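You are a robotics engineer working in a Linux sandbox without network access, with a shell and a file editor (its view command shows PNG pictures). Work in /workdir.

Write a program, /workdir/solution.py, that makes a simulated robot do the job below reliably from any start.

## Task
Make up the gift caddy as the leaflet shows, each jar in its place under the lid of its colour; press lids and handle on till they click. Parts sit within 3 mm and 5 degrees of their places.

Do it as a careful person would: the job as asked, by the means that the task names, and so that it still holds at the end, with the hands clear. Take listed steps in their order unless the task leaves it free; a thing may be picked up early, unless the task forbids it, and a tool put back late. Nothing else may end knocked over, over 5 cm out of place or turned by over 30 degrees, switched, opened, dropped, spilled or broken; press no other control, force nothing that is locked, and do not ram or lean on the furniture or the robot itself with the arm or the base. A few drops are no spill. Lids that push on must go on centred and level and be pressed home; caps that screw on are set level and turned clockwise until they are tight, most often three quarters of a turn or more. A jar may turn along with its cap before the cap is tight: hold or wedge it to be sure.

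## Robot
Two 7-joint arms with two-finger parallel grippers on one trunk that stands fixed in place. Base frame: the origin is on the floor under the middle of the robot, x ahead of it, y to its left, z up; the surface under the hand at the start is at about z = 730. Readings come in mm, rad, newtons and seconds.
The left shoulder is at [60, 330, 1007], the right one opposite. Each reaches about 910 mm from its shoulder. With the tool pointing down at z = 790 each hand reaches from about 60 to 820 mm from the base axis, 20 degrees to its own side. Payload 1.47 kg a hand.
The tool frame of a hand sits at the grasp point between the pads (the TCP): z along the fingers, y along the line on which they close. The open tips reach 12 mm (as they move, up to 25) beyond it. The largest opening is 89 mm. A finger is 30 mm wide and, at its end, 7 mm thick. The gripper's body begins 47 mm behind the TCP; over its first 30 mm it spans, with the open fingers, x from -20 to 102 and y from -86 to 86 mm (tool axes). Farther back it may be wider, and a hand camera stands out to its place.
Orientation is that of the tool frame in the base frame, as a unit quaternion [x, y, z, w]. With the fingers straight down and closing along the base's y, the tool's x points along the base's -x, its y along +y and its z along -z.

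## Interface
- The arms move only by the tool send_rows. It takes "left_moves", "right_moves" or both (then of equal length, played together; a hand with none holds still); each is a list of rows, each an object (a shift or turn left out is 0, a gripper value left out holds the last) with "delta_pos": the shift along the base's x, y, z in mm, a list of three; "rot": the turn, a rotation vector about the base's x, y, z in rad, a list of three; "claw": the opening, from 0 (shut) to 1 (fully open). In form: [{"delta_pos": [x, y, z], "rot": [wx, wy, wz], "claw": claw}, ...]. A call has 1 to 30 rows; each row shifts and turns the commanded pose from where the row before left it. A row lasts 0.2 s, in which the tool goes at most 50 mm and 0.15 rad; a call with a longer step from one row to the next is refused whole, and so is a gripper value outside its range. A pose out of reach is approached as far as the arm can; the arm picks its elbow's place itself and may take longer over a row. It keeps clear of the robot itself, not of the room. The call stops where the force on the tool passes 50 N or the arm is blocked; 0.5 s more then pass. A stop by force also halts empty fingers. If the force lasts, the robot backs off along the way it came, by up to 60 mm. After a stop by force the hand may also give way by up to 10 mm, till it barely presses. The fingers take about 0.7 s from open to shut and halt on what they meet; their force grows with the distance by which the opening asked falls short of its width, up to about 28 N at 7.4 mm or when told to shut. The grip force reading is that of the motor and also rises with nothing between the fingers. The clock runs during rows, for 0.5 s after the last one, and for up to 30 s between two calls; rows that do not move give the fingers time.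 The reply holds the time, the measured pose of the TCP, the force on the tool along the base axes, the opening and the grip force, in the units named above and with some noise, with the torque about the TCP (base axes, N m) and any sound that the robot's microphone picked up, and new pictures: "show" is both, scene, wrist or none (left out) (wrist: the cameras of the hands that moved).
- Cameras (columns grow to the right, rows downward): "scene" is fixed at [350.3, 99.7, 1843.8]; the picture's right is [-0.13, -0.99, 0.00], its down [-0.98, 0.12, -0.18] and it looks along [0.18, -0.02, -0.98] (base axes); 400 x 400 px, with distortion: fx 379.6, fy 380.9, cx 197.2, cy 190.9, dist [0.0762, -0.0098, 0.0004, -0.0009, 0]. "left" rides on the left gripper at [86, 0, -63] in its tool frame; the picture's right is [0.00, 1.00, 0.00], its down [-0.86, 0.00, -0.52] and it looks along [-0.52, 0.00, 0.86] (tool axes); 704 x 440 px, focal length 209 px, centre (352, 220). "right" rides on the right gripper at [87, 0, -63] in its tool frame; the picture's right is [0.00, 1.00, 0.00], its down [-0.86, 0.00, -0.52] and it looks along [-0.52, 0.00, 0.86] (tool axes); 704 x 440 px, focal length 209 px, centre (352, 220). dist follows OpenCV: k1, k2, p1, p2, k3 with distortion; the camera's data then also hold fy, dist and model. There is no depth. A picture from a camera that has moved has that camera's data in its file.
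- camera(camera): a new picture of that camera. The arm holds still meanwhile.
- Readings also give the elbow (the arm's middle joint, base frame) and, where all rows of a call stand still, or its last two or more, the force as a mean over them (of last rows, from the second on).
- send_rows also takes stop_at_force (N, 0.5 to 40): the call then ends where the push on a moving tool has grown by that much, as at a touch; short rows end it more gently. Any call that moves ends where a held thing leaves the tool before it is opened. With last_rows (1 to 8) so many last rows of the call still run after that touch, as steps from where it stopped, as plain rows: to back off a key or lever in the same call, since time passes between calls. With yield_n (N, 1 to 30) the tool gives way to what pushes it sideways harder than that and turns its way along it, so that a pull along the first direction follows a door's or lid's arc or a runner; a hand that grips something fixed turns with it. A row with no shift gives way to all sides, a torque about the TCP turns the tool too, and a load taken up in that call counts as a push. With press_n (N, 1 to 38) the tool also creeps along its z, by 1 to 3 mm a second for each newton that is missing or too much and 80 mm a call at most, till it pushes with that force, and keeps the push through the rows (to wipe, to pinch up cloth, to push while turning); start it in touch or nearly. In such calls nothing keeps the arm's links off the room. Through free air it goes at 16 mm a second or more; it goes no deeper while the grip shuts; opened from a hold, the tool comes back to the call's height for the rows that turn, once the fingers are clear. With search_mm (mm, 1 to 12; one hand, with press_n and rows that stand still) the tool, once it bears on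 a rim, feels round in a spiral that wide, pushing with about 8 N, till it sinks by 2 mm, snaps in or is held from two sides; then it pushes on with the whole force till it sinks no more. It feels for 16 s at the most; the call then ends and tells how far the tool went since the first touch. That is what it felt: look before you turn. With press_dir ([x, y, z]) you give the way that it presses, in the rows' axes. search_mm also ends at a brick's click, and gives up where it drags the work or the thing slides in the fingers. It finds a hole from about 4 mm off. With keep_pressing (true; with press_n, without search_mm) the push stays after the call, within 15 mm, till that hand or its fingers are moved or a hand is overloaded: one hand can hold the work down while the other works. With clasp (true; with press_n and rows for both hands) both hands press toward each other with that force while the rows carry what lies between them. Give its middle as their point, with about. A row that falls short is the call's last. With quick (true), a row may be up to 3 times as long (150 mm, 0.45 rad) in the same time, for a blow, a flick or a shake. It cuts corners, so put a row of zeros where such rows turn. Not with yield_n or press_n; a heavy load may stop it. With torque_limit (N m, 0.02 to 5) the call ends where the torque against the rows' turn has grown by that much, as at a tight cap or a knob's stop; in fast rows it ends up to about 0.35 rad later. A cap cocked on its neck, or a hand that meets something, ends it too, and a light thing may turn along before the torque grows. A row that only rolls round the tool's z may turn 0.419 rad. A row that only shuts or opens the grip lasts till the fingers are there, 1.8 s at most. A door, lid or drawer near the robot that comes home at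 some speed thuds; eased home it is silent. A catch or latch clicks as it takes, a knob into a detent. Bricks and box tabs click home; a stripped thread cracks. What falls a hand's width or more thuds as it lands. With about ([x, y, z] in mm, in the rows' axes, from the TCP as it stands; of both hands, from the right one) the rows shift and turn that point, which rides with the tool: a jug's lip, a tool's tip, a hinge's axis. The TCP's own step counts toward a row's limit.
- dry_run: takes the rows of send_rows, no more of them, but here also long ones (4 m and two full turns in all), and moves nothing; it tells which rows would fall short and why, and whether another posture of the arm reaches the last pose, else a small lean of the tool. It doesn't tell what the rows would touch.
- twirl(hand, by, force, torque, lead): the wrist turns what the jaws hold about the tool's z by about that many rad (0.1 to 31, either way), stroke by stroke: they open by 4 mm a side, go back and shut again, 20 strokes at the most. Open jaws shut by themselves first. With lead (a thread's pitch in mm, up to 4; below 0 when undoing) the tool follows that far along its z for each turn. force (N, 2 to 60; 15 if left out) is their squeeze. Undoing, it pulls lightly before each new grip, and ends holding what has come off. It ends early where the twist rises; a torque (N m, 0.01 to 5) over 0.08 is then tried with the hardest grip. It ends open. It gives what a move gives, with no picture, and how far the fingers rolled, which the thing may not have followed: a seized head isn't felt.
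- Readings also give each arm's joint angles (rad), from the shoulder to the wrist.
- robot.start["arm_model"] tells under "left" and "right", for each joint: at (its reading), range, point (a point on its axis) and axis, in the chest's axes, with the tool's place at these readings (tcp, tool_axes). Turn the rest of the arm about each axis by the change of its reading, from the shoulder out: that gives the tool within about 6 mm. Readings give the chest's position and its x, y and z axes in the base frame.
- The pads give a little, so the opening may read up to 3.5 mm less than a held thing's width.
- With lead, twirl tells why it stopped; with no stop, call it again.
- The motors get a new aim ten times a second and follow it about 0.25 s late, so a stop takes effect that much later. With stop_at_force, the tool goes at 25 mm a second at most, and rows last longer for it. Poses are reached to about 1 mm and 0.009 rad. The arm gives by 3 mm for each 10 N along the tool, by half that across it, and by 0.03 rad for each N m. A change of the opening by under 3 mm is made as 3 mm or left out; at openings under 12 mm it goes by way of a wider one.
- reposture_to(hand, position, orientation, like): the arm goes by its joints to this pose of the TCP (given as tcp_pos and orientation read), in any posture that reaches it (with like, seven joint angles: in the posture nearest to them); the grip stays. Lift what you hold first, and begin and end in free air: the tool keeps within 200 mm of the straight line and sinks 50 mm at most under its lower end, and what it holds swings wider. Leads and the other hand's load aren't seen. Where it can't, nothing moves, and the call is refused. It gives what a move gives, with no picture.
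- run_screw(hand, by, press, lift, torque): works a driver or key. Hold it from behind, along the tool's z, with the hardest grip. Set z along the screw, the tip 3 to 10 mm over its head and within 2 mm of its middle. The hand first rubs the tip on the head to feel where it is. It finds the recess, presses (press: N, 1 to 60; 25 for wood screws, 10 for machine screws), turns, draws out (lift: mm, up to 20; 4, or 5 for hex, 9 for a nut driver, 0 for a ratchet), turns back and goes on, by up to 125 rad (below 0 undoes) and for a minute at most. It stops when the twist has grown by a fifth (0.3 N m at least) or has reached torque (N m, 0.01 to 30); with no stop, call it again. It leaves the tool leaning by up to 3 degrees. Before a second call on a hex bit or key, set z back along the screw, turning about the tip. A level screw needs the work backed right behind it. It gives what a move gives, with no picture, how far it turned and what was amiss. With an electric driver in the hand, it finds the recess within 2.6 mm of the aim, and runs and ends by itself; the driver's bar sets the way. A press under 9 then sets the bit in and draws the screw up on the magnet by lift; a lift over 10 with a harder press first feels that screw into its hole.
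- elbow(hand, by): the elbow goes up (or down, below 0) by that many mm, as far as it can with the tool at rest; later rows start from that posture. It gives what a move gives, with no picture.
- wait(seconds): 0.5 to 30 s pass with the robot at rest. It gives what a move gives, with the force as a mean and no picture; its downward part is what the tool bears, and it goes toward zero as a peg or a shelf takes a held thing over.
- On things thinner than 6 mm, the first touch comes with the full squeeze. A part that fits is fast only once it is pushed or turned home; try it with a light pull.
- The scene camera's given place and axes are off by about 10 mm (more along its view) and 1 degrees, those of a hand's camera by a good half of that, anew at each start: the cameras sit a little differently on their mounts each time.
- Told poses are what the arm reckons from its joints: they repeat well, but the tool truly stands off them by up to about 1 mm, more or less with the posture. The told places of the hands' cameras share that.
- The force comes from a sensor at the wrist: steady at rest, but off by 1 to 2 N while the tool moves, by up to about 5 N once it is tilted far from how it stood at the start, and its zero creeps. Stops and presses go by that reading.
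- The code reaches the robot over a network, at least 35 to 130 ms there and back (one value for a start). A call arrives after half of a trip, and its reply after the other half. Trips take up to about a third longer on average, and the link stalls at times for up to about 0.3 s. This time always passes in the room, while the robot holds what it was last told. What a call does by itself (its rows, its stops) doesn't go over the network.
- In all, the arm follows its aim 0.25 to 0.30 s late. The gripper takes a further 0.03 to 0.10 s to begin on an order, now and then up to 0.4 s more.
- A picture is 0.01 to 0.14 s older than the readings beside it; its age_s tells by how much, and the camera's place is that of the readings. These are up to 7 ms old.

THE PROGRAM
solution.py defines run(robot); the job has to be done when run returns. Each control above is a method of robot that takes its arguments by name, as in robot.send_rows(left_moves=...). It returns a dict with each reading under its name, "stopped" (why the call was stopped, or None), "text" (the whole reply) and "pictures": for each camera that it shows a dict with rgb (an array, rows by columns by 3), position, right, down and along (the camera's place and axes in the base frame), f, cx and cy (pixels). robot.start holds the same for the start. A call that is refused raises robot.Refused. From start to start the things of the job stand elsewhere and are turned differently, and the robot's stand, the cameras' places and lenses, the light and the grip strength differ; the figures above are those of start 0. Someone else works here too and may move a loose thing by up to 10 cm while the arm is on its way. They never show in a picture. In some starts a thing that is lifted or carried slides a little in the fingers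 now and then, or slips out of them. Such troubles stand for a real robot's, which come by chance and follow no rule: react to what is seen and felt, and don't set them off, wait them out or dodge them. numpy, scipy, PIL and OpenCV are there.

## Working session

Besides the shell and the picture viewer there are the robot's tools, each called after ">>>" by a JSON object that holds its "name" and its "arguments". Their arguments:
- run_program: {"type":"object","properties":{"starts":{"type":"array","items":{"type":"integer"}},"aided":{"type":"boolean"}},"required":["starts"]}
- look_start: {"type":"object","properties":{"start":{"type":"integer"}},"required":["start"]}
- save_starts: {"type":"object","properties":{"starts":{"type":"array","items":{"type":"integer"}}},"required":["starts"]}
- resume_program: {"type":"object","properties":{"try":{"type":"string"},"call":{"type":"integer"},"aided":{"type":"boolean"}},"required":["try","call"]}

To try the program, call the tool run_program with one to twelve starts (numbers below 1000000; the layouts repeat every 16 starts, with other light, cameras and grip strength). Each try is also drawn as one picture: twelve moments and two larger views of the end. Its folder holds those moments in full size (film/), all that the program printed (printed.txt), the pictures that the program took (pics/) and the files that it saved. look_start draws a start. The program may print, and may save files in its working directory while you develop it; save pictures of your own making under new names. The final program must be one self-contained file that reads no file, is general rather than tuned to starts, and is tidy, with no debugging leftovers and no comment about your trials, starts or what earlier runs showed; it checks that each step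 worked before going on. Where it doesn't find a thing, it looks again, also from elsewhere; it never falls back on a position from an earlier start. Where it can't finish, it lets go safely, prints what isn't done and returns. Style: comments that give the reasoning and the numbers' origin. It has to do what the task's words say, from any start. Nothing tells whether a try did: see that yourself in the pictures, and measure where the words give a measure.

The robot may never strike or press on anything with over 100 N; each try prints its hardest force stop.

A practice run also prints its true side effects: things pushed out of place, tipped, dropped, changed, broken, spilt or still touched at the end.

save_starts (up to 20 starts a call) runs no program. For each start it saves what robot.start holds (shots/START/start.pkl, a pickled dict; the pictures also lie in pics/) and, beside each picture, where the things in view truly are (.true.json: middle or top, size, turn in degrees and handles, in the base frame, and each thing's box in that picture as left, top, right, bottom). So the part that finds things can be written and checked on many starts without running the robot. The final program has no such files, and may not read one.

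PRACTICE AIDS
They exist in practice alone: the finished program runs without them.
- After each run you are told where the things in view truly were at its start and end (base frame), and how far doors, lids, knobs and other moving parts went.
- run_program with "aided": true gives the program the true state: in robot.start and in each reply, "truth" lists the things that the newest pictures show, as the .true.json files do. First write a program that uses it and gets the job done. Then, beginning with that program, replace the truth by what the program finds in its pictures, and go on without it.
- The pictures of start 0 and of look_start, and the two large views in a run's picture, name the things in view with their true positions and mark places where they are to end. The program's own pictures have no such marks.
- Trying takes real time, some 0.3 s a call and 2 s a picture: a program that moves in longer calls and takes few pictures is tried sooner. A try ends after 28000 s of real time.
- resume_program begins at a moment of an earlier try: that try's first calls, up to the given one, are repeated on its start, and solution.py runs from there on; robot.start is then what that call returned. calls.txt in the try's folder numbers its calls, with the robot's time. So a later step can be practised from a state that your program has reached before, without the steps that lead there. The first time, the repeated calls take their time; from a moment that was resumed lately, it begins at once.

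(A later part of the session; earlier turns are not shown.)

View /workdir/tmp/endf.png

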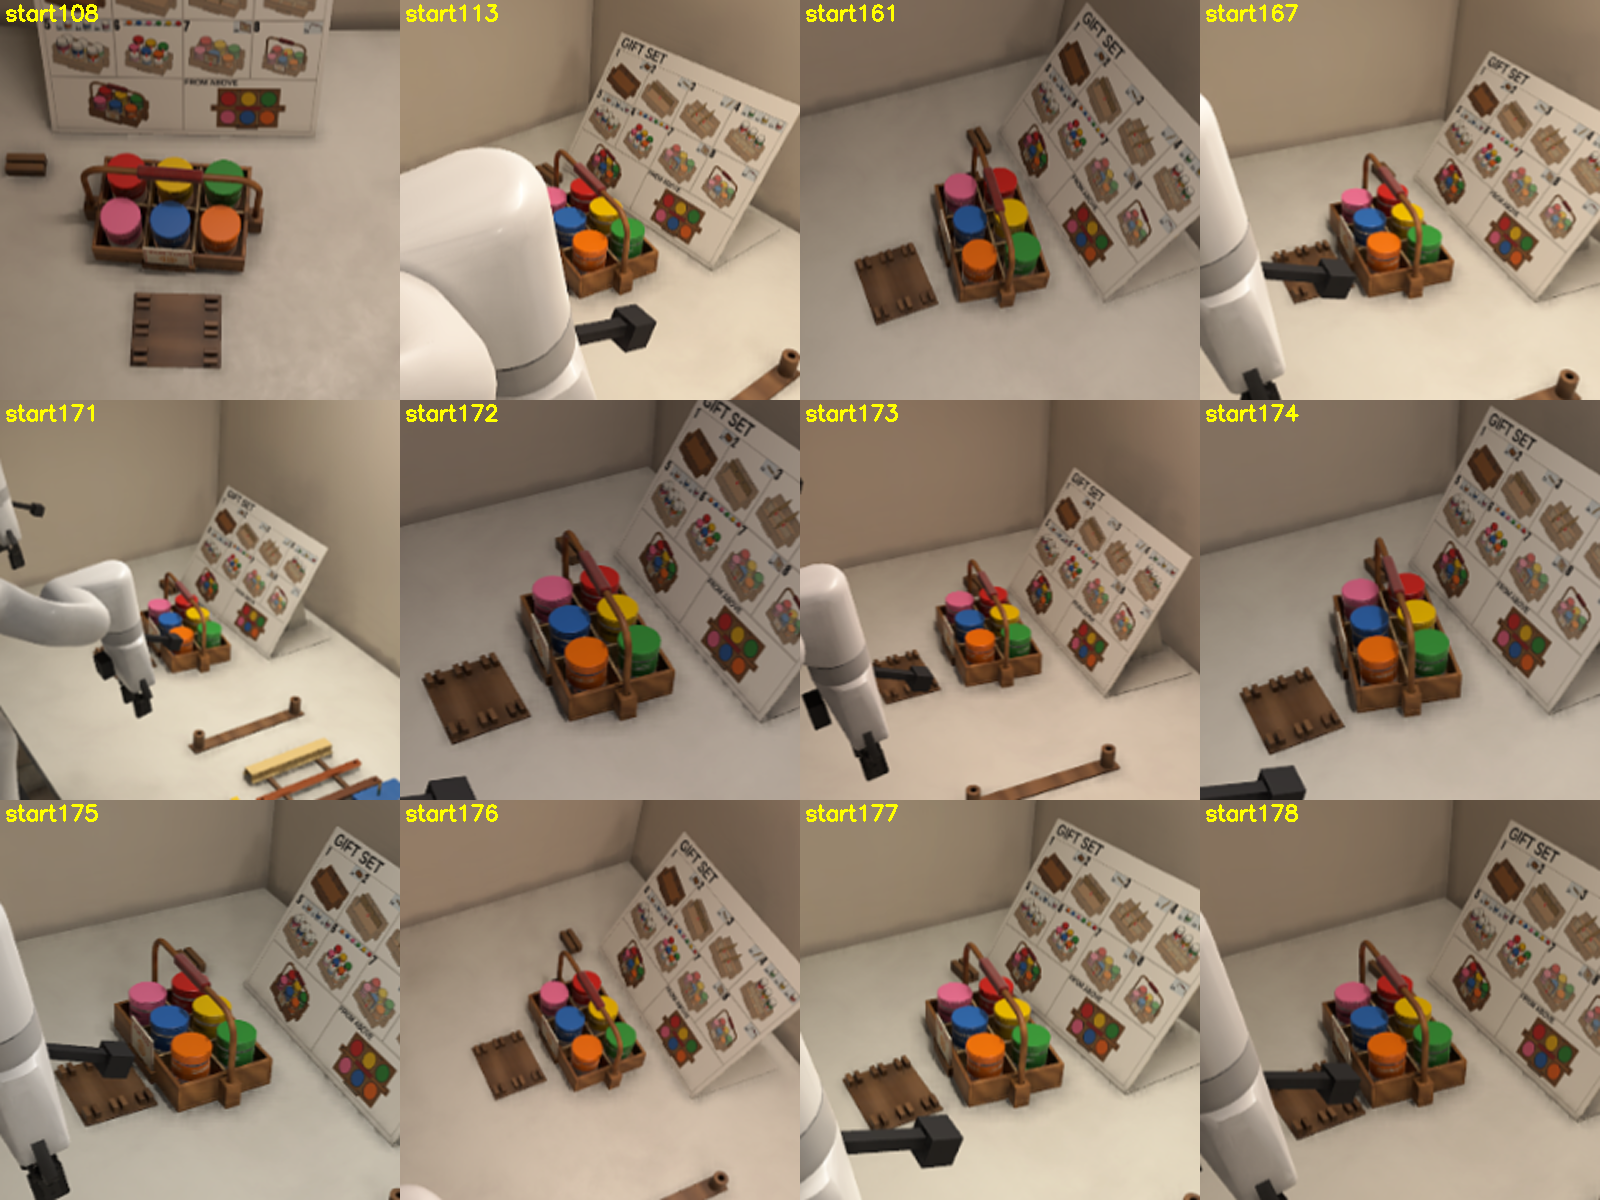

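```bash
cd /workdir && sed -n 1,520p solution.py
```

```text
"""Makes up the gift caddy in the leaflet's order: long divider, short dividers, jars, lids, card, handle.

Both hand cameras first look over the table. That reveals their true mounts, and the kit is found by
laying each part's edges on the pictures. Then each part is looked at from close by, gripped by the
hand that can best bring it to its place, looked at again over the caddy, set in by feel and checked.
What has been moved or has slipped is searched for, set upright if need be, and taken anew.

Lengths are in mm, forces in N and angles in degrees unless told otherwise. Poses are in the base frame.
"""

import contextlib
import dataclasses
import functools
import itertools

import cv2
import numpy as np
from scipy import fft
from scipy.optimize import least_squares, linear_sum_assignment
from scipy.spatial.transform import Rotation

X, Y, UP = np.eye(3)
inverse = np.linalg.inv


# ---------------------------------------------------------------- poses (4 x 4, mm and degrees)

def pose(place=(0, 0, 0), axes=np.eye(3)):
    T = np.eye(4)
    T[:3, :3], T[:3, 3] = axes, place
    return T


def spin(axis, degrees):
    return Rotation.from_rotvec(np.radians(degrees) * np.asarray(axis, float)).as_matrix()


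def standing(x, y, z, yaw=0.0):
    return pose((x, y, z), spin(UP, yaw))


def shifted(T, by):
    return pose(T[:3, 3] + by, T[:3, :3])


def raised(T, by):
    return shifted(T, by * UP)


def backed(T, by):
    """A tool's pose drawn back between its pads: straight up if they stand upright, and the more
    along the fingers the flatter they lie."""
    up = UP - T[2, 1] * T[:3, 1]
    return shifted(T, by * unit(up - (1 - np.linalg.norm(up)) * T[:3, 2]))


def swung(axis, degrees, pivot):
    """A turn about an axis through the pivot."""
    R = spin(axis, degrees)
    return pose(pivot - R @ pivot, R)


def carry(T, points):
    """Points moved by T; columns beyond the third ride along unchanged."""
    points = np.array(points, float)
    points[..., :3] = points[..., :3] @ T[:3, :3].T + T[:3, 3]
    return points


def turn_between(A, B):
    """The rotation vector (base axes, rad) that takes A's axes to B's."""
    return Rotation.from_matrix(B[:3, :3] @ A[:3, :3].T).as_rotvec()


def between(A, B, share):
    turn = Rotation.from_rotvec(share * turn_between(A, B)).as_matrix()
    return pose(A[:3, 3] + share * (B[:3, 3] - A[:3, 3]), turn @ A[:3, :3])


def steps_between(A, B, length):
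    """How many steps lead from A to B if each goes at most that many mm, or 3 mrad for each mm."""
    return int(max(np.linalg.norm(B[:3, 3] - A[:3, 3]), np.linalg.norm(turn_between(A, B)) / 0.003) / length) + 1


def yaw_of(T):
    return np.degrees(np.arctan2(T[1, 0], T[0, 0]))


def tilt_of(T):
    """By how many degrees the z axis is off the upright."""
    return np.degrees(np.arccos(np.clip(T[2, 2], -1, 1)))


def wrapped(degrees):
    return (degrees + 180) % 360 - 180


def unit(v):
    return v / (np.linalg.norm(v, axis=-1, keepdims=True) + 1e-12)


def tool_axes(yaw, tilt, roll=0):
    """Fingers down with the camera toward yaw; tilt leans the tips that way, roll sideways."""
    return spin(UP, yaw) @ spin(Y, -tilt) @ spin(X, 180 + roll)


# ---------------------------------------------------------------- arm kinematics

class Linkage:
    """The joints of one arm, from the model that the robot tells at the start."""

    def __init__(self, start, side):
        model = start["arm_model"][side]
        chest = pose(start["chest position"], np.array(start["chest axes"]).T)
        self.zero, self.limits = np.array(model["at"]), np.array(model["range"])
        # Bent farther, the elbow brings the wrist so near the shoulder that the robot swings it aside by itself.
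        self.limits[3, 1] = 2.95
        self.points = carry(chest, model["point"])
        self.axes = unit(np.array(model["axis"]) @ chest[:3, :3].T)
        self.tool = chest @ pose(model["tcp"], np.array(model["tool_axes"]).T)
        self.shoulder = self.points[0]
        # The wrist joint sits behind the TCP and to one side of the tool's axis.
        wrist = carry(inverse(self.tool), self.points[5])
        self.wrist_back, self.wrist_aside = -wrist[2], np.hypot(wrist[0], wrist[1])
        # How far to the left the elbow may go; until the room is known, no farther than the shoulders.
        self.leftmost = abs(self.shoulder[1]) - 5

    def forward(self, q):
        """The tool's pose, and a point and the direction of each joint's axis."""
        turns = Rotation.from_rotvec(self.axes * (q - self.zero)[:, None]).as_matrix()
        R, t = np.eye(3), np.zeros(3)
        points, axes = np.empty((7, 3)), np.empty((7, 3))
        for i, turn in enumerate(turns):
            points[i], axes[i] = R @ self.points[i] + t, R @ self.axes[i]
            R = R @ turn
            t = points[i] - R @ self.points[i]
        return pose(t, R) @ self.tool, points, axes

    def stretch(self, T):
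        """The least distance from shoulder to wrist joint with which the tool takes this pose."""
        out = T[:3, 3] - self.wrist_back * T[:3, 2] - self.shoulder
        along = out @ T[:3, 2]
        return np.hypot(along, np.linalg.norm(out - along * T[:3, 2]) - self.wrist_aside)

    def follow(self, q, goal, elbow_normal=None):
        """Joints for goal by least joint motion from q, as the robot follows rows; None if there
        are none. With elbow_normal the elbow is also brought into the plane across that."""
        for _ in range(40):
            T, points, axes = self.forward(q)
            # Lengths in metres, so that they weigh about as much as the angles.
            J = np.vstack([np.cross(axes, T[:3, 3] - points).T / 1000, axes.T])
            miss = np.r_[(goal[:3, 3] - T[:3, 3]) / 1000, turn_between(T, goal)]
            arrived = np.linalg.norm(miss) < 5e-4
            if elbow_normal is not None:
                swing = np.cross(axes, points[3] - points) @ elbow_normal * (np.arange(7) < 3)
                J = np.vstack([J, swing / 1000])
                miss = np.r_[miss, (self.shoulder - points[3]) @ elbow_normal / 1000]
            if arrived and np.linalg.norm(miss) < 2e-3:
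                inside = (q > self.limits[:, 0] + 0.05) & (q < self.limits[:, 1] - 0.05)
                return q if inside.all() else None
            step = J.T @ np.linalg.solve(J @ J.T + 1e-5 * np.eye(len(J)), miss)
            q = q + step * min(1, 0.4 / np.abs(step).max())
        return None

    def postures(self, goal):
        """Joints for goal with the elbow up, and then with it leaning more and more to the right,
        away from the wall along the table's left side."""
        out = goal[:3, 3] - self.wrist_back * goal[:3, 2] - self.shoulder
        bearing = np.degrees(np.arctan2(out[1], out[0]))
        roll = wrapped(np.degrees(np.arctan2(goal[0, 1], -goal[1, 1])) - bearing)
        sense = np.sign(self.axes[0, 2])
        guess = np.array([sense * np.radians(bearing), 0.4, 0, 1.8, 0, 1.0, -sense * np.radians(roll)])
        for lean in (0, 8, 16, 26, 38):
            q = self.follow(guess, goal, spin(unit(out), lean) @ unit(np.cross(UP, out)))
            # If it leans, it leans well over: from a nearly upright upper arm it would swing wildly.
            if q is not None and self.forward(q)[1][3, 1] < self.leftmost and (lean == 0 or abs(q[1]) > 0.55):
                if abs(q[2]) > np.pi / 2:
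                    # Half a turn of joints 1 and 3 with joint 2 mirrored is the same posture, off the limits.
                    q[:3] = q[0] - np.pi * np.sign(q[0]), -q[1], q[2] - np.pi * np.sign(q[2])
                yield q


# ---------------------------------------------------------------- solids and shapes

class Solid:
    """A box, or a cylinder along its own z, given by its pose and half sizes."""

    def __init__(self, T, half, is_round=False):
        self.T, self.half, self.is_round = T, np.array(half, float), is_round
        self.reach = np.linalg.norm(half)

    def placed(self, T):
        return Solid(T @ self.T, self.half, self.is_round)

    def distance(self, points):
        """How far each point lies outside (below 0: inside)."""
        p = np.abs((points - self.T[:3, 3]) @ self.T[:3, :3])
        if self.is_round:
            over = np.c_[np.hypot(p[:, 0], p[:, 1]), p[:, 2]] - self.half[1:]
        else:
            over = p - self.half
        return np.linalg.norm(np.maximum(over, 0), axis=1) + np.minimum(over.max(axis=1), 0)

    def entry(self, eye, points, grow=0.0):
        """After what share of the way from the eye to each point the solid, grown by some mm, is
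        met; 1 if it isn't."""
        half = self.half + grow
        start = (eye - self.T[:3, 3]) @ self.T[:3, :3]
        way = (points - eye) @ self.T[:3, :3] + 1e-9
        a, b = (-half - start) / way, (half - start) / way
        enter, leave = np.minimum(a, b), np.maximum(a, b)
        if self.is_round:
            speed = (way[:, :2] ** 2).sum(axis=1)
            nearest = -(way[:, :2] @ start[:2]) / speed
            inside = nearest ** 2 - (start[:2] @ start[:2] - half[0] ** 2) / speed
            chord = np.where(inside > 0, np.sqrt(np.abs(inside)), -1.0)
            enter[:, 0], leave[:, 0] = nearest - chord, nearest + chord
        enter = enter.max(axis=1).clip(0, 1)
        return np.where(enter < leave.min(axis=1), enter, 1)

    def hides(self, eye, points, grow=0.0):
        return self.entry(eye, points, grow) < 1

    def stretched(self, points):
        """Points of the cube from -1 to 1, taken to their places on the solid."""
        if self.is_round:
            points = np.c_[unit(points[:, :2]) * np.abs(points[:, :2]).max(axis=1, keepdims=True), points[:, 2]]
        return carry(self.T, points * self.half)

    def skin(self, spacing):
        """Points all over the surface, its edges included."""
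        grid = np.array(list(itertools.product(*[np.linspace(-1, 1, int(2 * h / spacing) + 2) for h in self.half])))
        return self.stretched(grid[np.abs(grid).max(axis=1) == 1])

    def coat(self, spacing, axes=(0, 1, 2)):
        """The faces across the given axes, in patches: rows of a patch's middle and of the way
        that it faces, which is as long as its area."""
        rows = []
        for axis, sign in itertools.product(axes, (1, -1)):
            counts = np.where(np.arange(3) == axis, 1, np.ceil(2 * self.half / spacing)).astype(int)
            cells = (2 * np.array(list(np.ndindex(*counts))) + 1) / counts - 1
            cells[:, axis] = sign
            facing = unit(cells * ((1, 1, 0) if self.is_round and axis < 2 else np.arange(3) == axis))
            area = np.prod(2 * self.half / counts) / (2 * self.half[axis]) * (np.pi / 4 if self.is_round else 1)
            rows.append(np.c_[self.stretched(cells), area * facing @ self.T[:3, :3].T])
        return np.vstack(rows)


def clearance(skin, solids, enough=30.0):
    """The least gap, up to `enough`, between solids and a body given as rows of point and radius."""
    points, radii = skin[:, :3], skin[:, 3]
    middle = points.mean(axis=0)
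    extent = (np.linalg.norm(points - middle, axis=1) + radii).max() + enough
    near = [solid for solid in solids if np.linalg.norm(solid.T[:3, 3] - middle) < extent + solid.reach]
    return min([(solid.distance(points) - radii).min() for solid in near] + [enough])


def box(x, y, z):
    """A box by its (low, high) along each axis."""
    bounds = np.array([x, y, z], float)
    return Solid(pose(bounds.mean(axis=1)), np.abs(bounds[:, 1] - bounds[:, 0]) / 2)


def cylinder(radius, low, high):
    return tube(radius, (0, 0, low), (0, 0, high))


def tube(radius, a, b):
    """A cylinder from point a to point b."""
    way = np.subtract(b, a, dtype=float)
    axes = Rotation.align_vectors([way], [UP])[0].as_matrix()
    return Solid(pose(a + way / 2, axes), (radius, radius, np.linalg.norm(way) / 2), True)


def ring(count):
    """Cosines and sines of angles spread evenly round a circle."""
    angles = np.linspace(0, 2 * np.pi, count, endpoint=False)
    return np.c_[np.cos(angles), np.sin(angles)]


# An edge is a table with a row every few mm: a point, the direction of the edge there, and a
# radius. With a radius the row stands for the outline of a rod round that line, which lies
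# elsewhere for each viewpoint; the radius's sign tells the side.

def line(*corners, spacing=3.0):
    rows = []
    for a, b in zip(np.array(corners[:-1], float), np.array(corners[1:], float)):
        count = max(1, int(np.linalg.norm(b - a) / spacing))
        rows += [np.r_[a + (b - a) * (i + 0.5) / count, unit(b - a), 0] for i in range(count)]
    return np.array(rows)


def rectangle(x, y, z, spacing=3.0):
    return line(*[(x[i], y[j], z) for i, j in ((0, 0), (1, 0), (1, 1), (0, 1), (0, 0))], spacing=spacing)


def circle(radius, z, x=0.0, y=0.0, spacing=3.0):
    count = int(2 * np.pi * radius / spacing)
    return np.array([(x + radius * c, y + radius * s, z, -s, c, 0, 0) for c, s in ring(count)])


def rod(radius, *corners):
    axis = line(*corners)[:, :6]
    return np.vstack([np.c_[axis, np.full(len(axis), side * radius)] for side in (1, -1)])


class Shape:
    """What a kind of thing fills (solids), which edges it shows, and what of it can't be seen
    through (all of it, unless told), in its own frame."""

    def __init__(self, solids, edges, opaque=None):
        self.solids, self.edges, self.opaque = solids, np.vstack(edges), opaque or solids

    def skin(self):
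        """Rows of a point on its surface and a radius of 0."""
        return np.pad(np.vstack([solid.skin(12) for solid in self.solids]), ((0, 0), (0, 1)))

    def middle(self):
        return self.skin[:, :3].mean(axis=0)

    def __add__(self, other):
        return Shape(self.solids + other.solids, [self.edges, other.edges])

    def moved(self, T):
        edges = np.c_[carry(T, self.edges[:, :3]), self.edges[:, 3:6] @ T[:3, :3].T, self.edges[:, 6]]
        return Shape(self.at(T), [edges], [solid.placed(T) for solid in self.opaque])

    def at(self, T):
        return [solid.placed(T) for solid in self.solids]

    def resting(self, axes, height=0):
        """The pose with these axes in which its middle is over the origin, its lowest point at that height."""
        points = self.skin[:, :3] @ axes.T
        low, high = points.min(axis=0), points.max(axis=0)
        return pose((*-(low + high)[:2] / 2, height - low[2]), axes)


# ---------------------------------------------------------------- the kit
# Each thing's frame has its origin in the middle of its underside, z up. Flat parts and the handle
# run along their x. The caddy's x points away from its card pocket. Sizes are measured on the parts.

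TABLE = 730.0
STAND_FLOOR = 4.0       # dividers, card and handle wait in stands, this far above the table


def plate(length, thick, height, notches=(), from_top=True):
    """A flat part on edge; each notch is 5 mm wide and reaches half way through its height."""
    a, b = length / 2, thick / 2
    ends = [-a] + [x + side * 2.5 for x in notches for side in (-1, 1)] + [a]
    cut, whole = (height, 0) if from_top else (0, height)
    edges = [line((x, -b, z), (x, b, z), spacing=1) for x in (-a, a) for z in (0, height)]
    for y in (-b, b):
        edges += [line((-a, y, cut), (-a, y, whole), (a, y, whole), (a, y, cut))]
        edges += [line((x0, y, cut), (x1, y, cut)) for x0, x1 in zip(ends[::2], ends[1::2])]
        edges += [line((x, y, cut), (x, y, height / 2)) for x in ends[1:-1]]
    return Shape([box((-a, a), (-b, b), (0, height))], edges)


def block(x, y, z):
    """A box with all its edges."""
    posts = [line((i, j, z[0]), (i, j, z[1])) for i in x for j in y]
    return Shape([box(x, y, z)], posts + [rectangle(x, y, level) for level in z])


LONG_DIVIDER = plate(210, 4, 40, (-36, 36))
SHORT_DIVIDER = plate(138, 4, 40, (0,), from_top=False)
RACK_POSTS = 12.0
RACK = Shape([box((-65, 65), (-55, 55), (-STAND_FLOOR, 0))]
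             + [box((s * 40, s * 62), (-52, 52), (0, RACK_POSTS)) for s in (1, -1)],
             [rectangle((-65, 65), (-55, 55), -2)])
RACK_SLOTS = (LONG_DIVIDER, pose((0, 40, 0))), (SHORT_DIVIDER, pose()), (SHORT_DIVIDER, pose((0, -40, 0)))
CARD = plate(70, 3, 68)                         # printed on its -y face
CARD_STAND = block((-30, 30), (-12, 12), (-STAND_FLOOR, 14.5))

FLOOR, RIM = 6.0, 46.0                          # heights of the caddy's floor and of its walls
SOCKET_Y, SOCKET_TOP = 123.0, 40.0
POCKET_FLOOR, POCKET_TOP = 4.0, 20.0
CADDY = Shape(
    [box((-76, 76), (-112, 112), (0, FLOOR))]
    + [box((s * 70, s * 76), (-112, 112), (0, RIM)) for s in (1, -1)]
    + [box((-76, 76), (s * 106, s * 112), (0, RIM)) for s in (1, -1)]
    + [box((-11, 11), (s * 112, s * 134), (0, SOCKET_TOP)) for s in (1, -1)]
    + [box((-84, -81), (-40, 40), (0, POCKET_TOP))],
    [rectangle((-76, 76), (-112, 112), RIM), rectangle((-70, 70), (-106, 106), RIM),
     rectangle((-76, 76), (-112, 112), 0, spacing=6)]
    + [line((x, y, 0), (x, y, RIM)) for x in (-76, 76) for y in (-112, 112)]
    + [line((-11, s * 112, SOCKET_TOP), (-11, s * 134, SOCKET_TOP), (11, s * 134, SOCKET_TOP),
            (11, s * 112, SOCKET_TOP)) for s in (1, -1)]
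    + [circle(5.8, SOCKET_TOP, y=s * SOCKET_Y) for s in (1, -1)])

JAR_RADIUS, JAR_HEIGHT = 27.2, 70.0
BAND = (31.0, 56.5)                             # the coloured label round the clear jar
LYING_JAR = Shape([cylinder(JAR_RADIUS, 0, 58), cylinder(24.3, 58, JAR_HEIGHT)],
                  [circle(JAR_RADIUS, z) for z in BAND] + [rod(JAR_RADIUS, (0, 0, BAND[0]), (0, 0, BAND[1]))],
                  [cylinder(JAR_RADIUS, BAND[0], BAND[1] - 0.5)])
# Its clear rim and foot show only from above.
JAR, UPTURNED_JAR = (Shape(LYING_JAR.solids, [LYING_JAR.edges, circle(radius, z, spacing=2)], LYING_JAR.opaque)
                     for radius, z in ((24.3, JAR_HEIGHT), (27, 0)))
CRACKERS = cylinder(16, 57, 58).coat(4, [2])    # where its filling is seen from above, either way up

# A lid is 58 by 14 mm; its edges are rounded, so its outline lies a little inside that.
LID_HEIGHT = 14.0
LID = Shape([cylinder(28.2, 0, 13)], [circle(28.8, 12.8, spacing=2), circle(28.3, 0)])

BAR = 135.5                                     # height of the handle's grip


def bow(bend=34.5, wire=4.8):
    """The handle's two bent rods, each from a foot up and over to the grip."""
    arc = [(SOCKET_Y - bend + bend * np.cos(a), 0, BAR - bend + bend * np.sin(a)) for a in np.linspace(0, np.pi / 2, 5)]
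    half = np.array([(SOCKET_Y, 0, 0), *arc, (43, 0, BAR)])
    sides = half, half * (-1, 1, 1)
    solids = [tube(wire, a, b) for side in sides for a, b in zip(side, side[1:])]
    edges = [rod(wire, *side) for side in sides] + [circle(wire, 0, x=side[0, 0], spacing=1.5) for side in sides]
    return Shape(solids, edges)


HANDLE = bow() + block((-43, 43), (-7.7, 7.7), (BAR - 7.7, BAR + 7.7))
HANDLE_STAND = Shape(
    [box((-140, 140), (-15, 15), (-STAND_FLOOR, 0))] + [tube(12, (x, 0, 0), (x, 0, 35.5)) for x in (-123, 123)],
    [rectangle((-140, 140), (-15, 15), -2)] + [circle(11.8, 35.5, x=x) for x in (-123, 123)])

# The leaflet's board stands in its frame's x-z plane and leans back with it.
LEAFLET = Shape([box((-213, 213), (-3, 8), (0, 480))], [line((-210, 0, 300), (-210, 0, 4), (210, 0, 4), (210, 0, 300))])
BEHIND_LEAFLET = box((-195, 195), (7, 100), (0, 480))     # less the few mm by which its pose may be off


# ---------------------------------------------------------------- the hand (tool frame)

WIDE_OPEN = 88.8
PAD_WIDTH = 30.0


def tip_length(opening):
    """How far the tips reach beyond the TCP: they swing on 55 mm links, from 12 mm to 25 mm."""
    return np.sqrt(55 ** 2 - (opening / 2 - 8.9) ** 2) - 29.8


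def fingers(opening):
    """Each finger as boxes: its 7 mm end, its shank, and the links that flare out behind it."""
    tip, inner = tip_length(opening), opening / 2
    steps = ((0, 12, 7), (12, 42, 14), (42, 60, 30), (60, 85, 45))   # from, to behind the tip; thickness
    return [box((-15, 15), (side * inner, side * (inner + thick)), (tip - back, tip - front))
            for side in (1, -1) for front, back, thick in steps]


HAND_BODY = [
    box((-26, 32), (-55, 55), (-90, -44)),       # housing, front part
    box((-38, 40), (-48, 48), (-190, -90)),      # housing, back part and flange
    box((-58, -33), (-19, 19), (-121, -81)),     # cable box
]
HAND_CAMERA = box((40, 114), (-46, 46), (-102, -60))
CAMERA_AT = np.array([86.0, 0, -64])


@functools.cache
def hand_skin(opening):
    """Rows of a point on the hand and the radius that it stands for: the finger ends are known
    closely, the rest only to some 4 mm."""
    parts = fingers(opening)
    fine, coarse = parts[:2] + parts[4:6], parts[2:4] + parts[6:] + HAND_BODY + [HAND_CAMERA]
    return np.vstack([np.c_[points, np.full(len(points), radius)]
                      for solids, spacing, radius in ((fine, 8, 0), (coarse, 16, 4))
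                      for points in (solid.skin(spacing) for solid in solids)])


def pad_points(opening):
    """Points half way between the pads, as rows of point and radius."""
    return np.array([(x, 0, tip_length(opening) - back, 0) for x in (-12, 0, 12) for back in (0, 10, 20)])


def pinch(x, level, yaw, tilt, width):
    """The tool's pose, in a thing's frame, for taking it from above at x. The fingers' lowest
    corner is at the given level, and the more they lean, the nearer that corner they touch."""
    axes, slant = tool_axes(yaw, tilt), np.sin(np.radians(tilt))
    aside = np.clip(18 * slant, -7, 7)
    touch = x, 0, level + PAD_WIDTH / 2 * abs(slant) - aside * slant
    return pose(touch - axes @ (-aside, 0, tip_length(width)), axes)


def fingertips_on(point, axes):
    """The tool's pose in which the shut fingers touch a point from above; if they lean, with a corner."""
    return pose(point - axes @ (np.clip(-100 * axes[2, 0], -13, 13), 0, tip_length(0)), axes)


# The outline of the open fingers' ends as the hand's own camera sees it. Their edges are rounded,
# so it lies a little inside the boxes above.
FINGER_OUTLINE = Shape([], [edge for s in (1, -1) for edge in (
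    line((-11, s * 45.8, 12.2), (11, s * 45.8, 12.2), spacing=1),
    line((-15, s * 44.85, 7), (-15, s * 44.85, -20), spacing=1),
    line((15, s * 47.5, 10.2), (15, s * 50, 10.2), spacing=0.3),
    line((15, s * 52.1, 8), (15, s * 52.1, 2), spacing=0.5))])


# ---------------------------------------------------------------- pictures and edge fitting

def lookup(image, pixels):
    """Bilinear values of an image at an array of (column, row) places."""
    flat = pixels.reshape(-1, 2).astype(np.float32)
    # remap takes a table with fewer than 32767 rows and columns.
    table = np.resize(flat, (len(flat) // 512 + 1, 512, 2))
    values = cv2.remap(image, table, None, cv2.INTER_LINEAR, borderMode=cv2.BORDER_REPLICATE)
    return values.reshape(-1, *image.shape[2:])[:len(flat)].reshape(*pixels.shape[:-1], *image.shape[2:])


def tint(colours):
    """Colours as complex numbers: the angle is the hue, the size the saturation."""
    return colours @ np.exp(2j * np.pi / 3 * np.arange(3)) / (colours.max(axis=-1) + 1e-6)


class View:
    """A hand camera's picture, the camera's pose, the parts of the hand that stand in the picture,
    and the colour that the bare table has for this camera."""

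    def __init__(self, picture, camera, blind=(), white=None):
        self.rgb, self.camera, self.blind, self.white = picture["rgb"], camera, list(blind), white
        self.focal = picture["f"]
        # The told centre counts from the picture's corner, array indices from the first pixel's middle.
```

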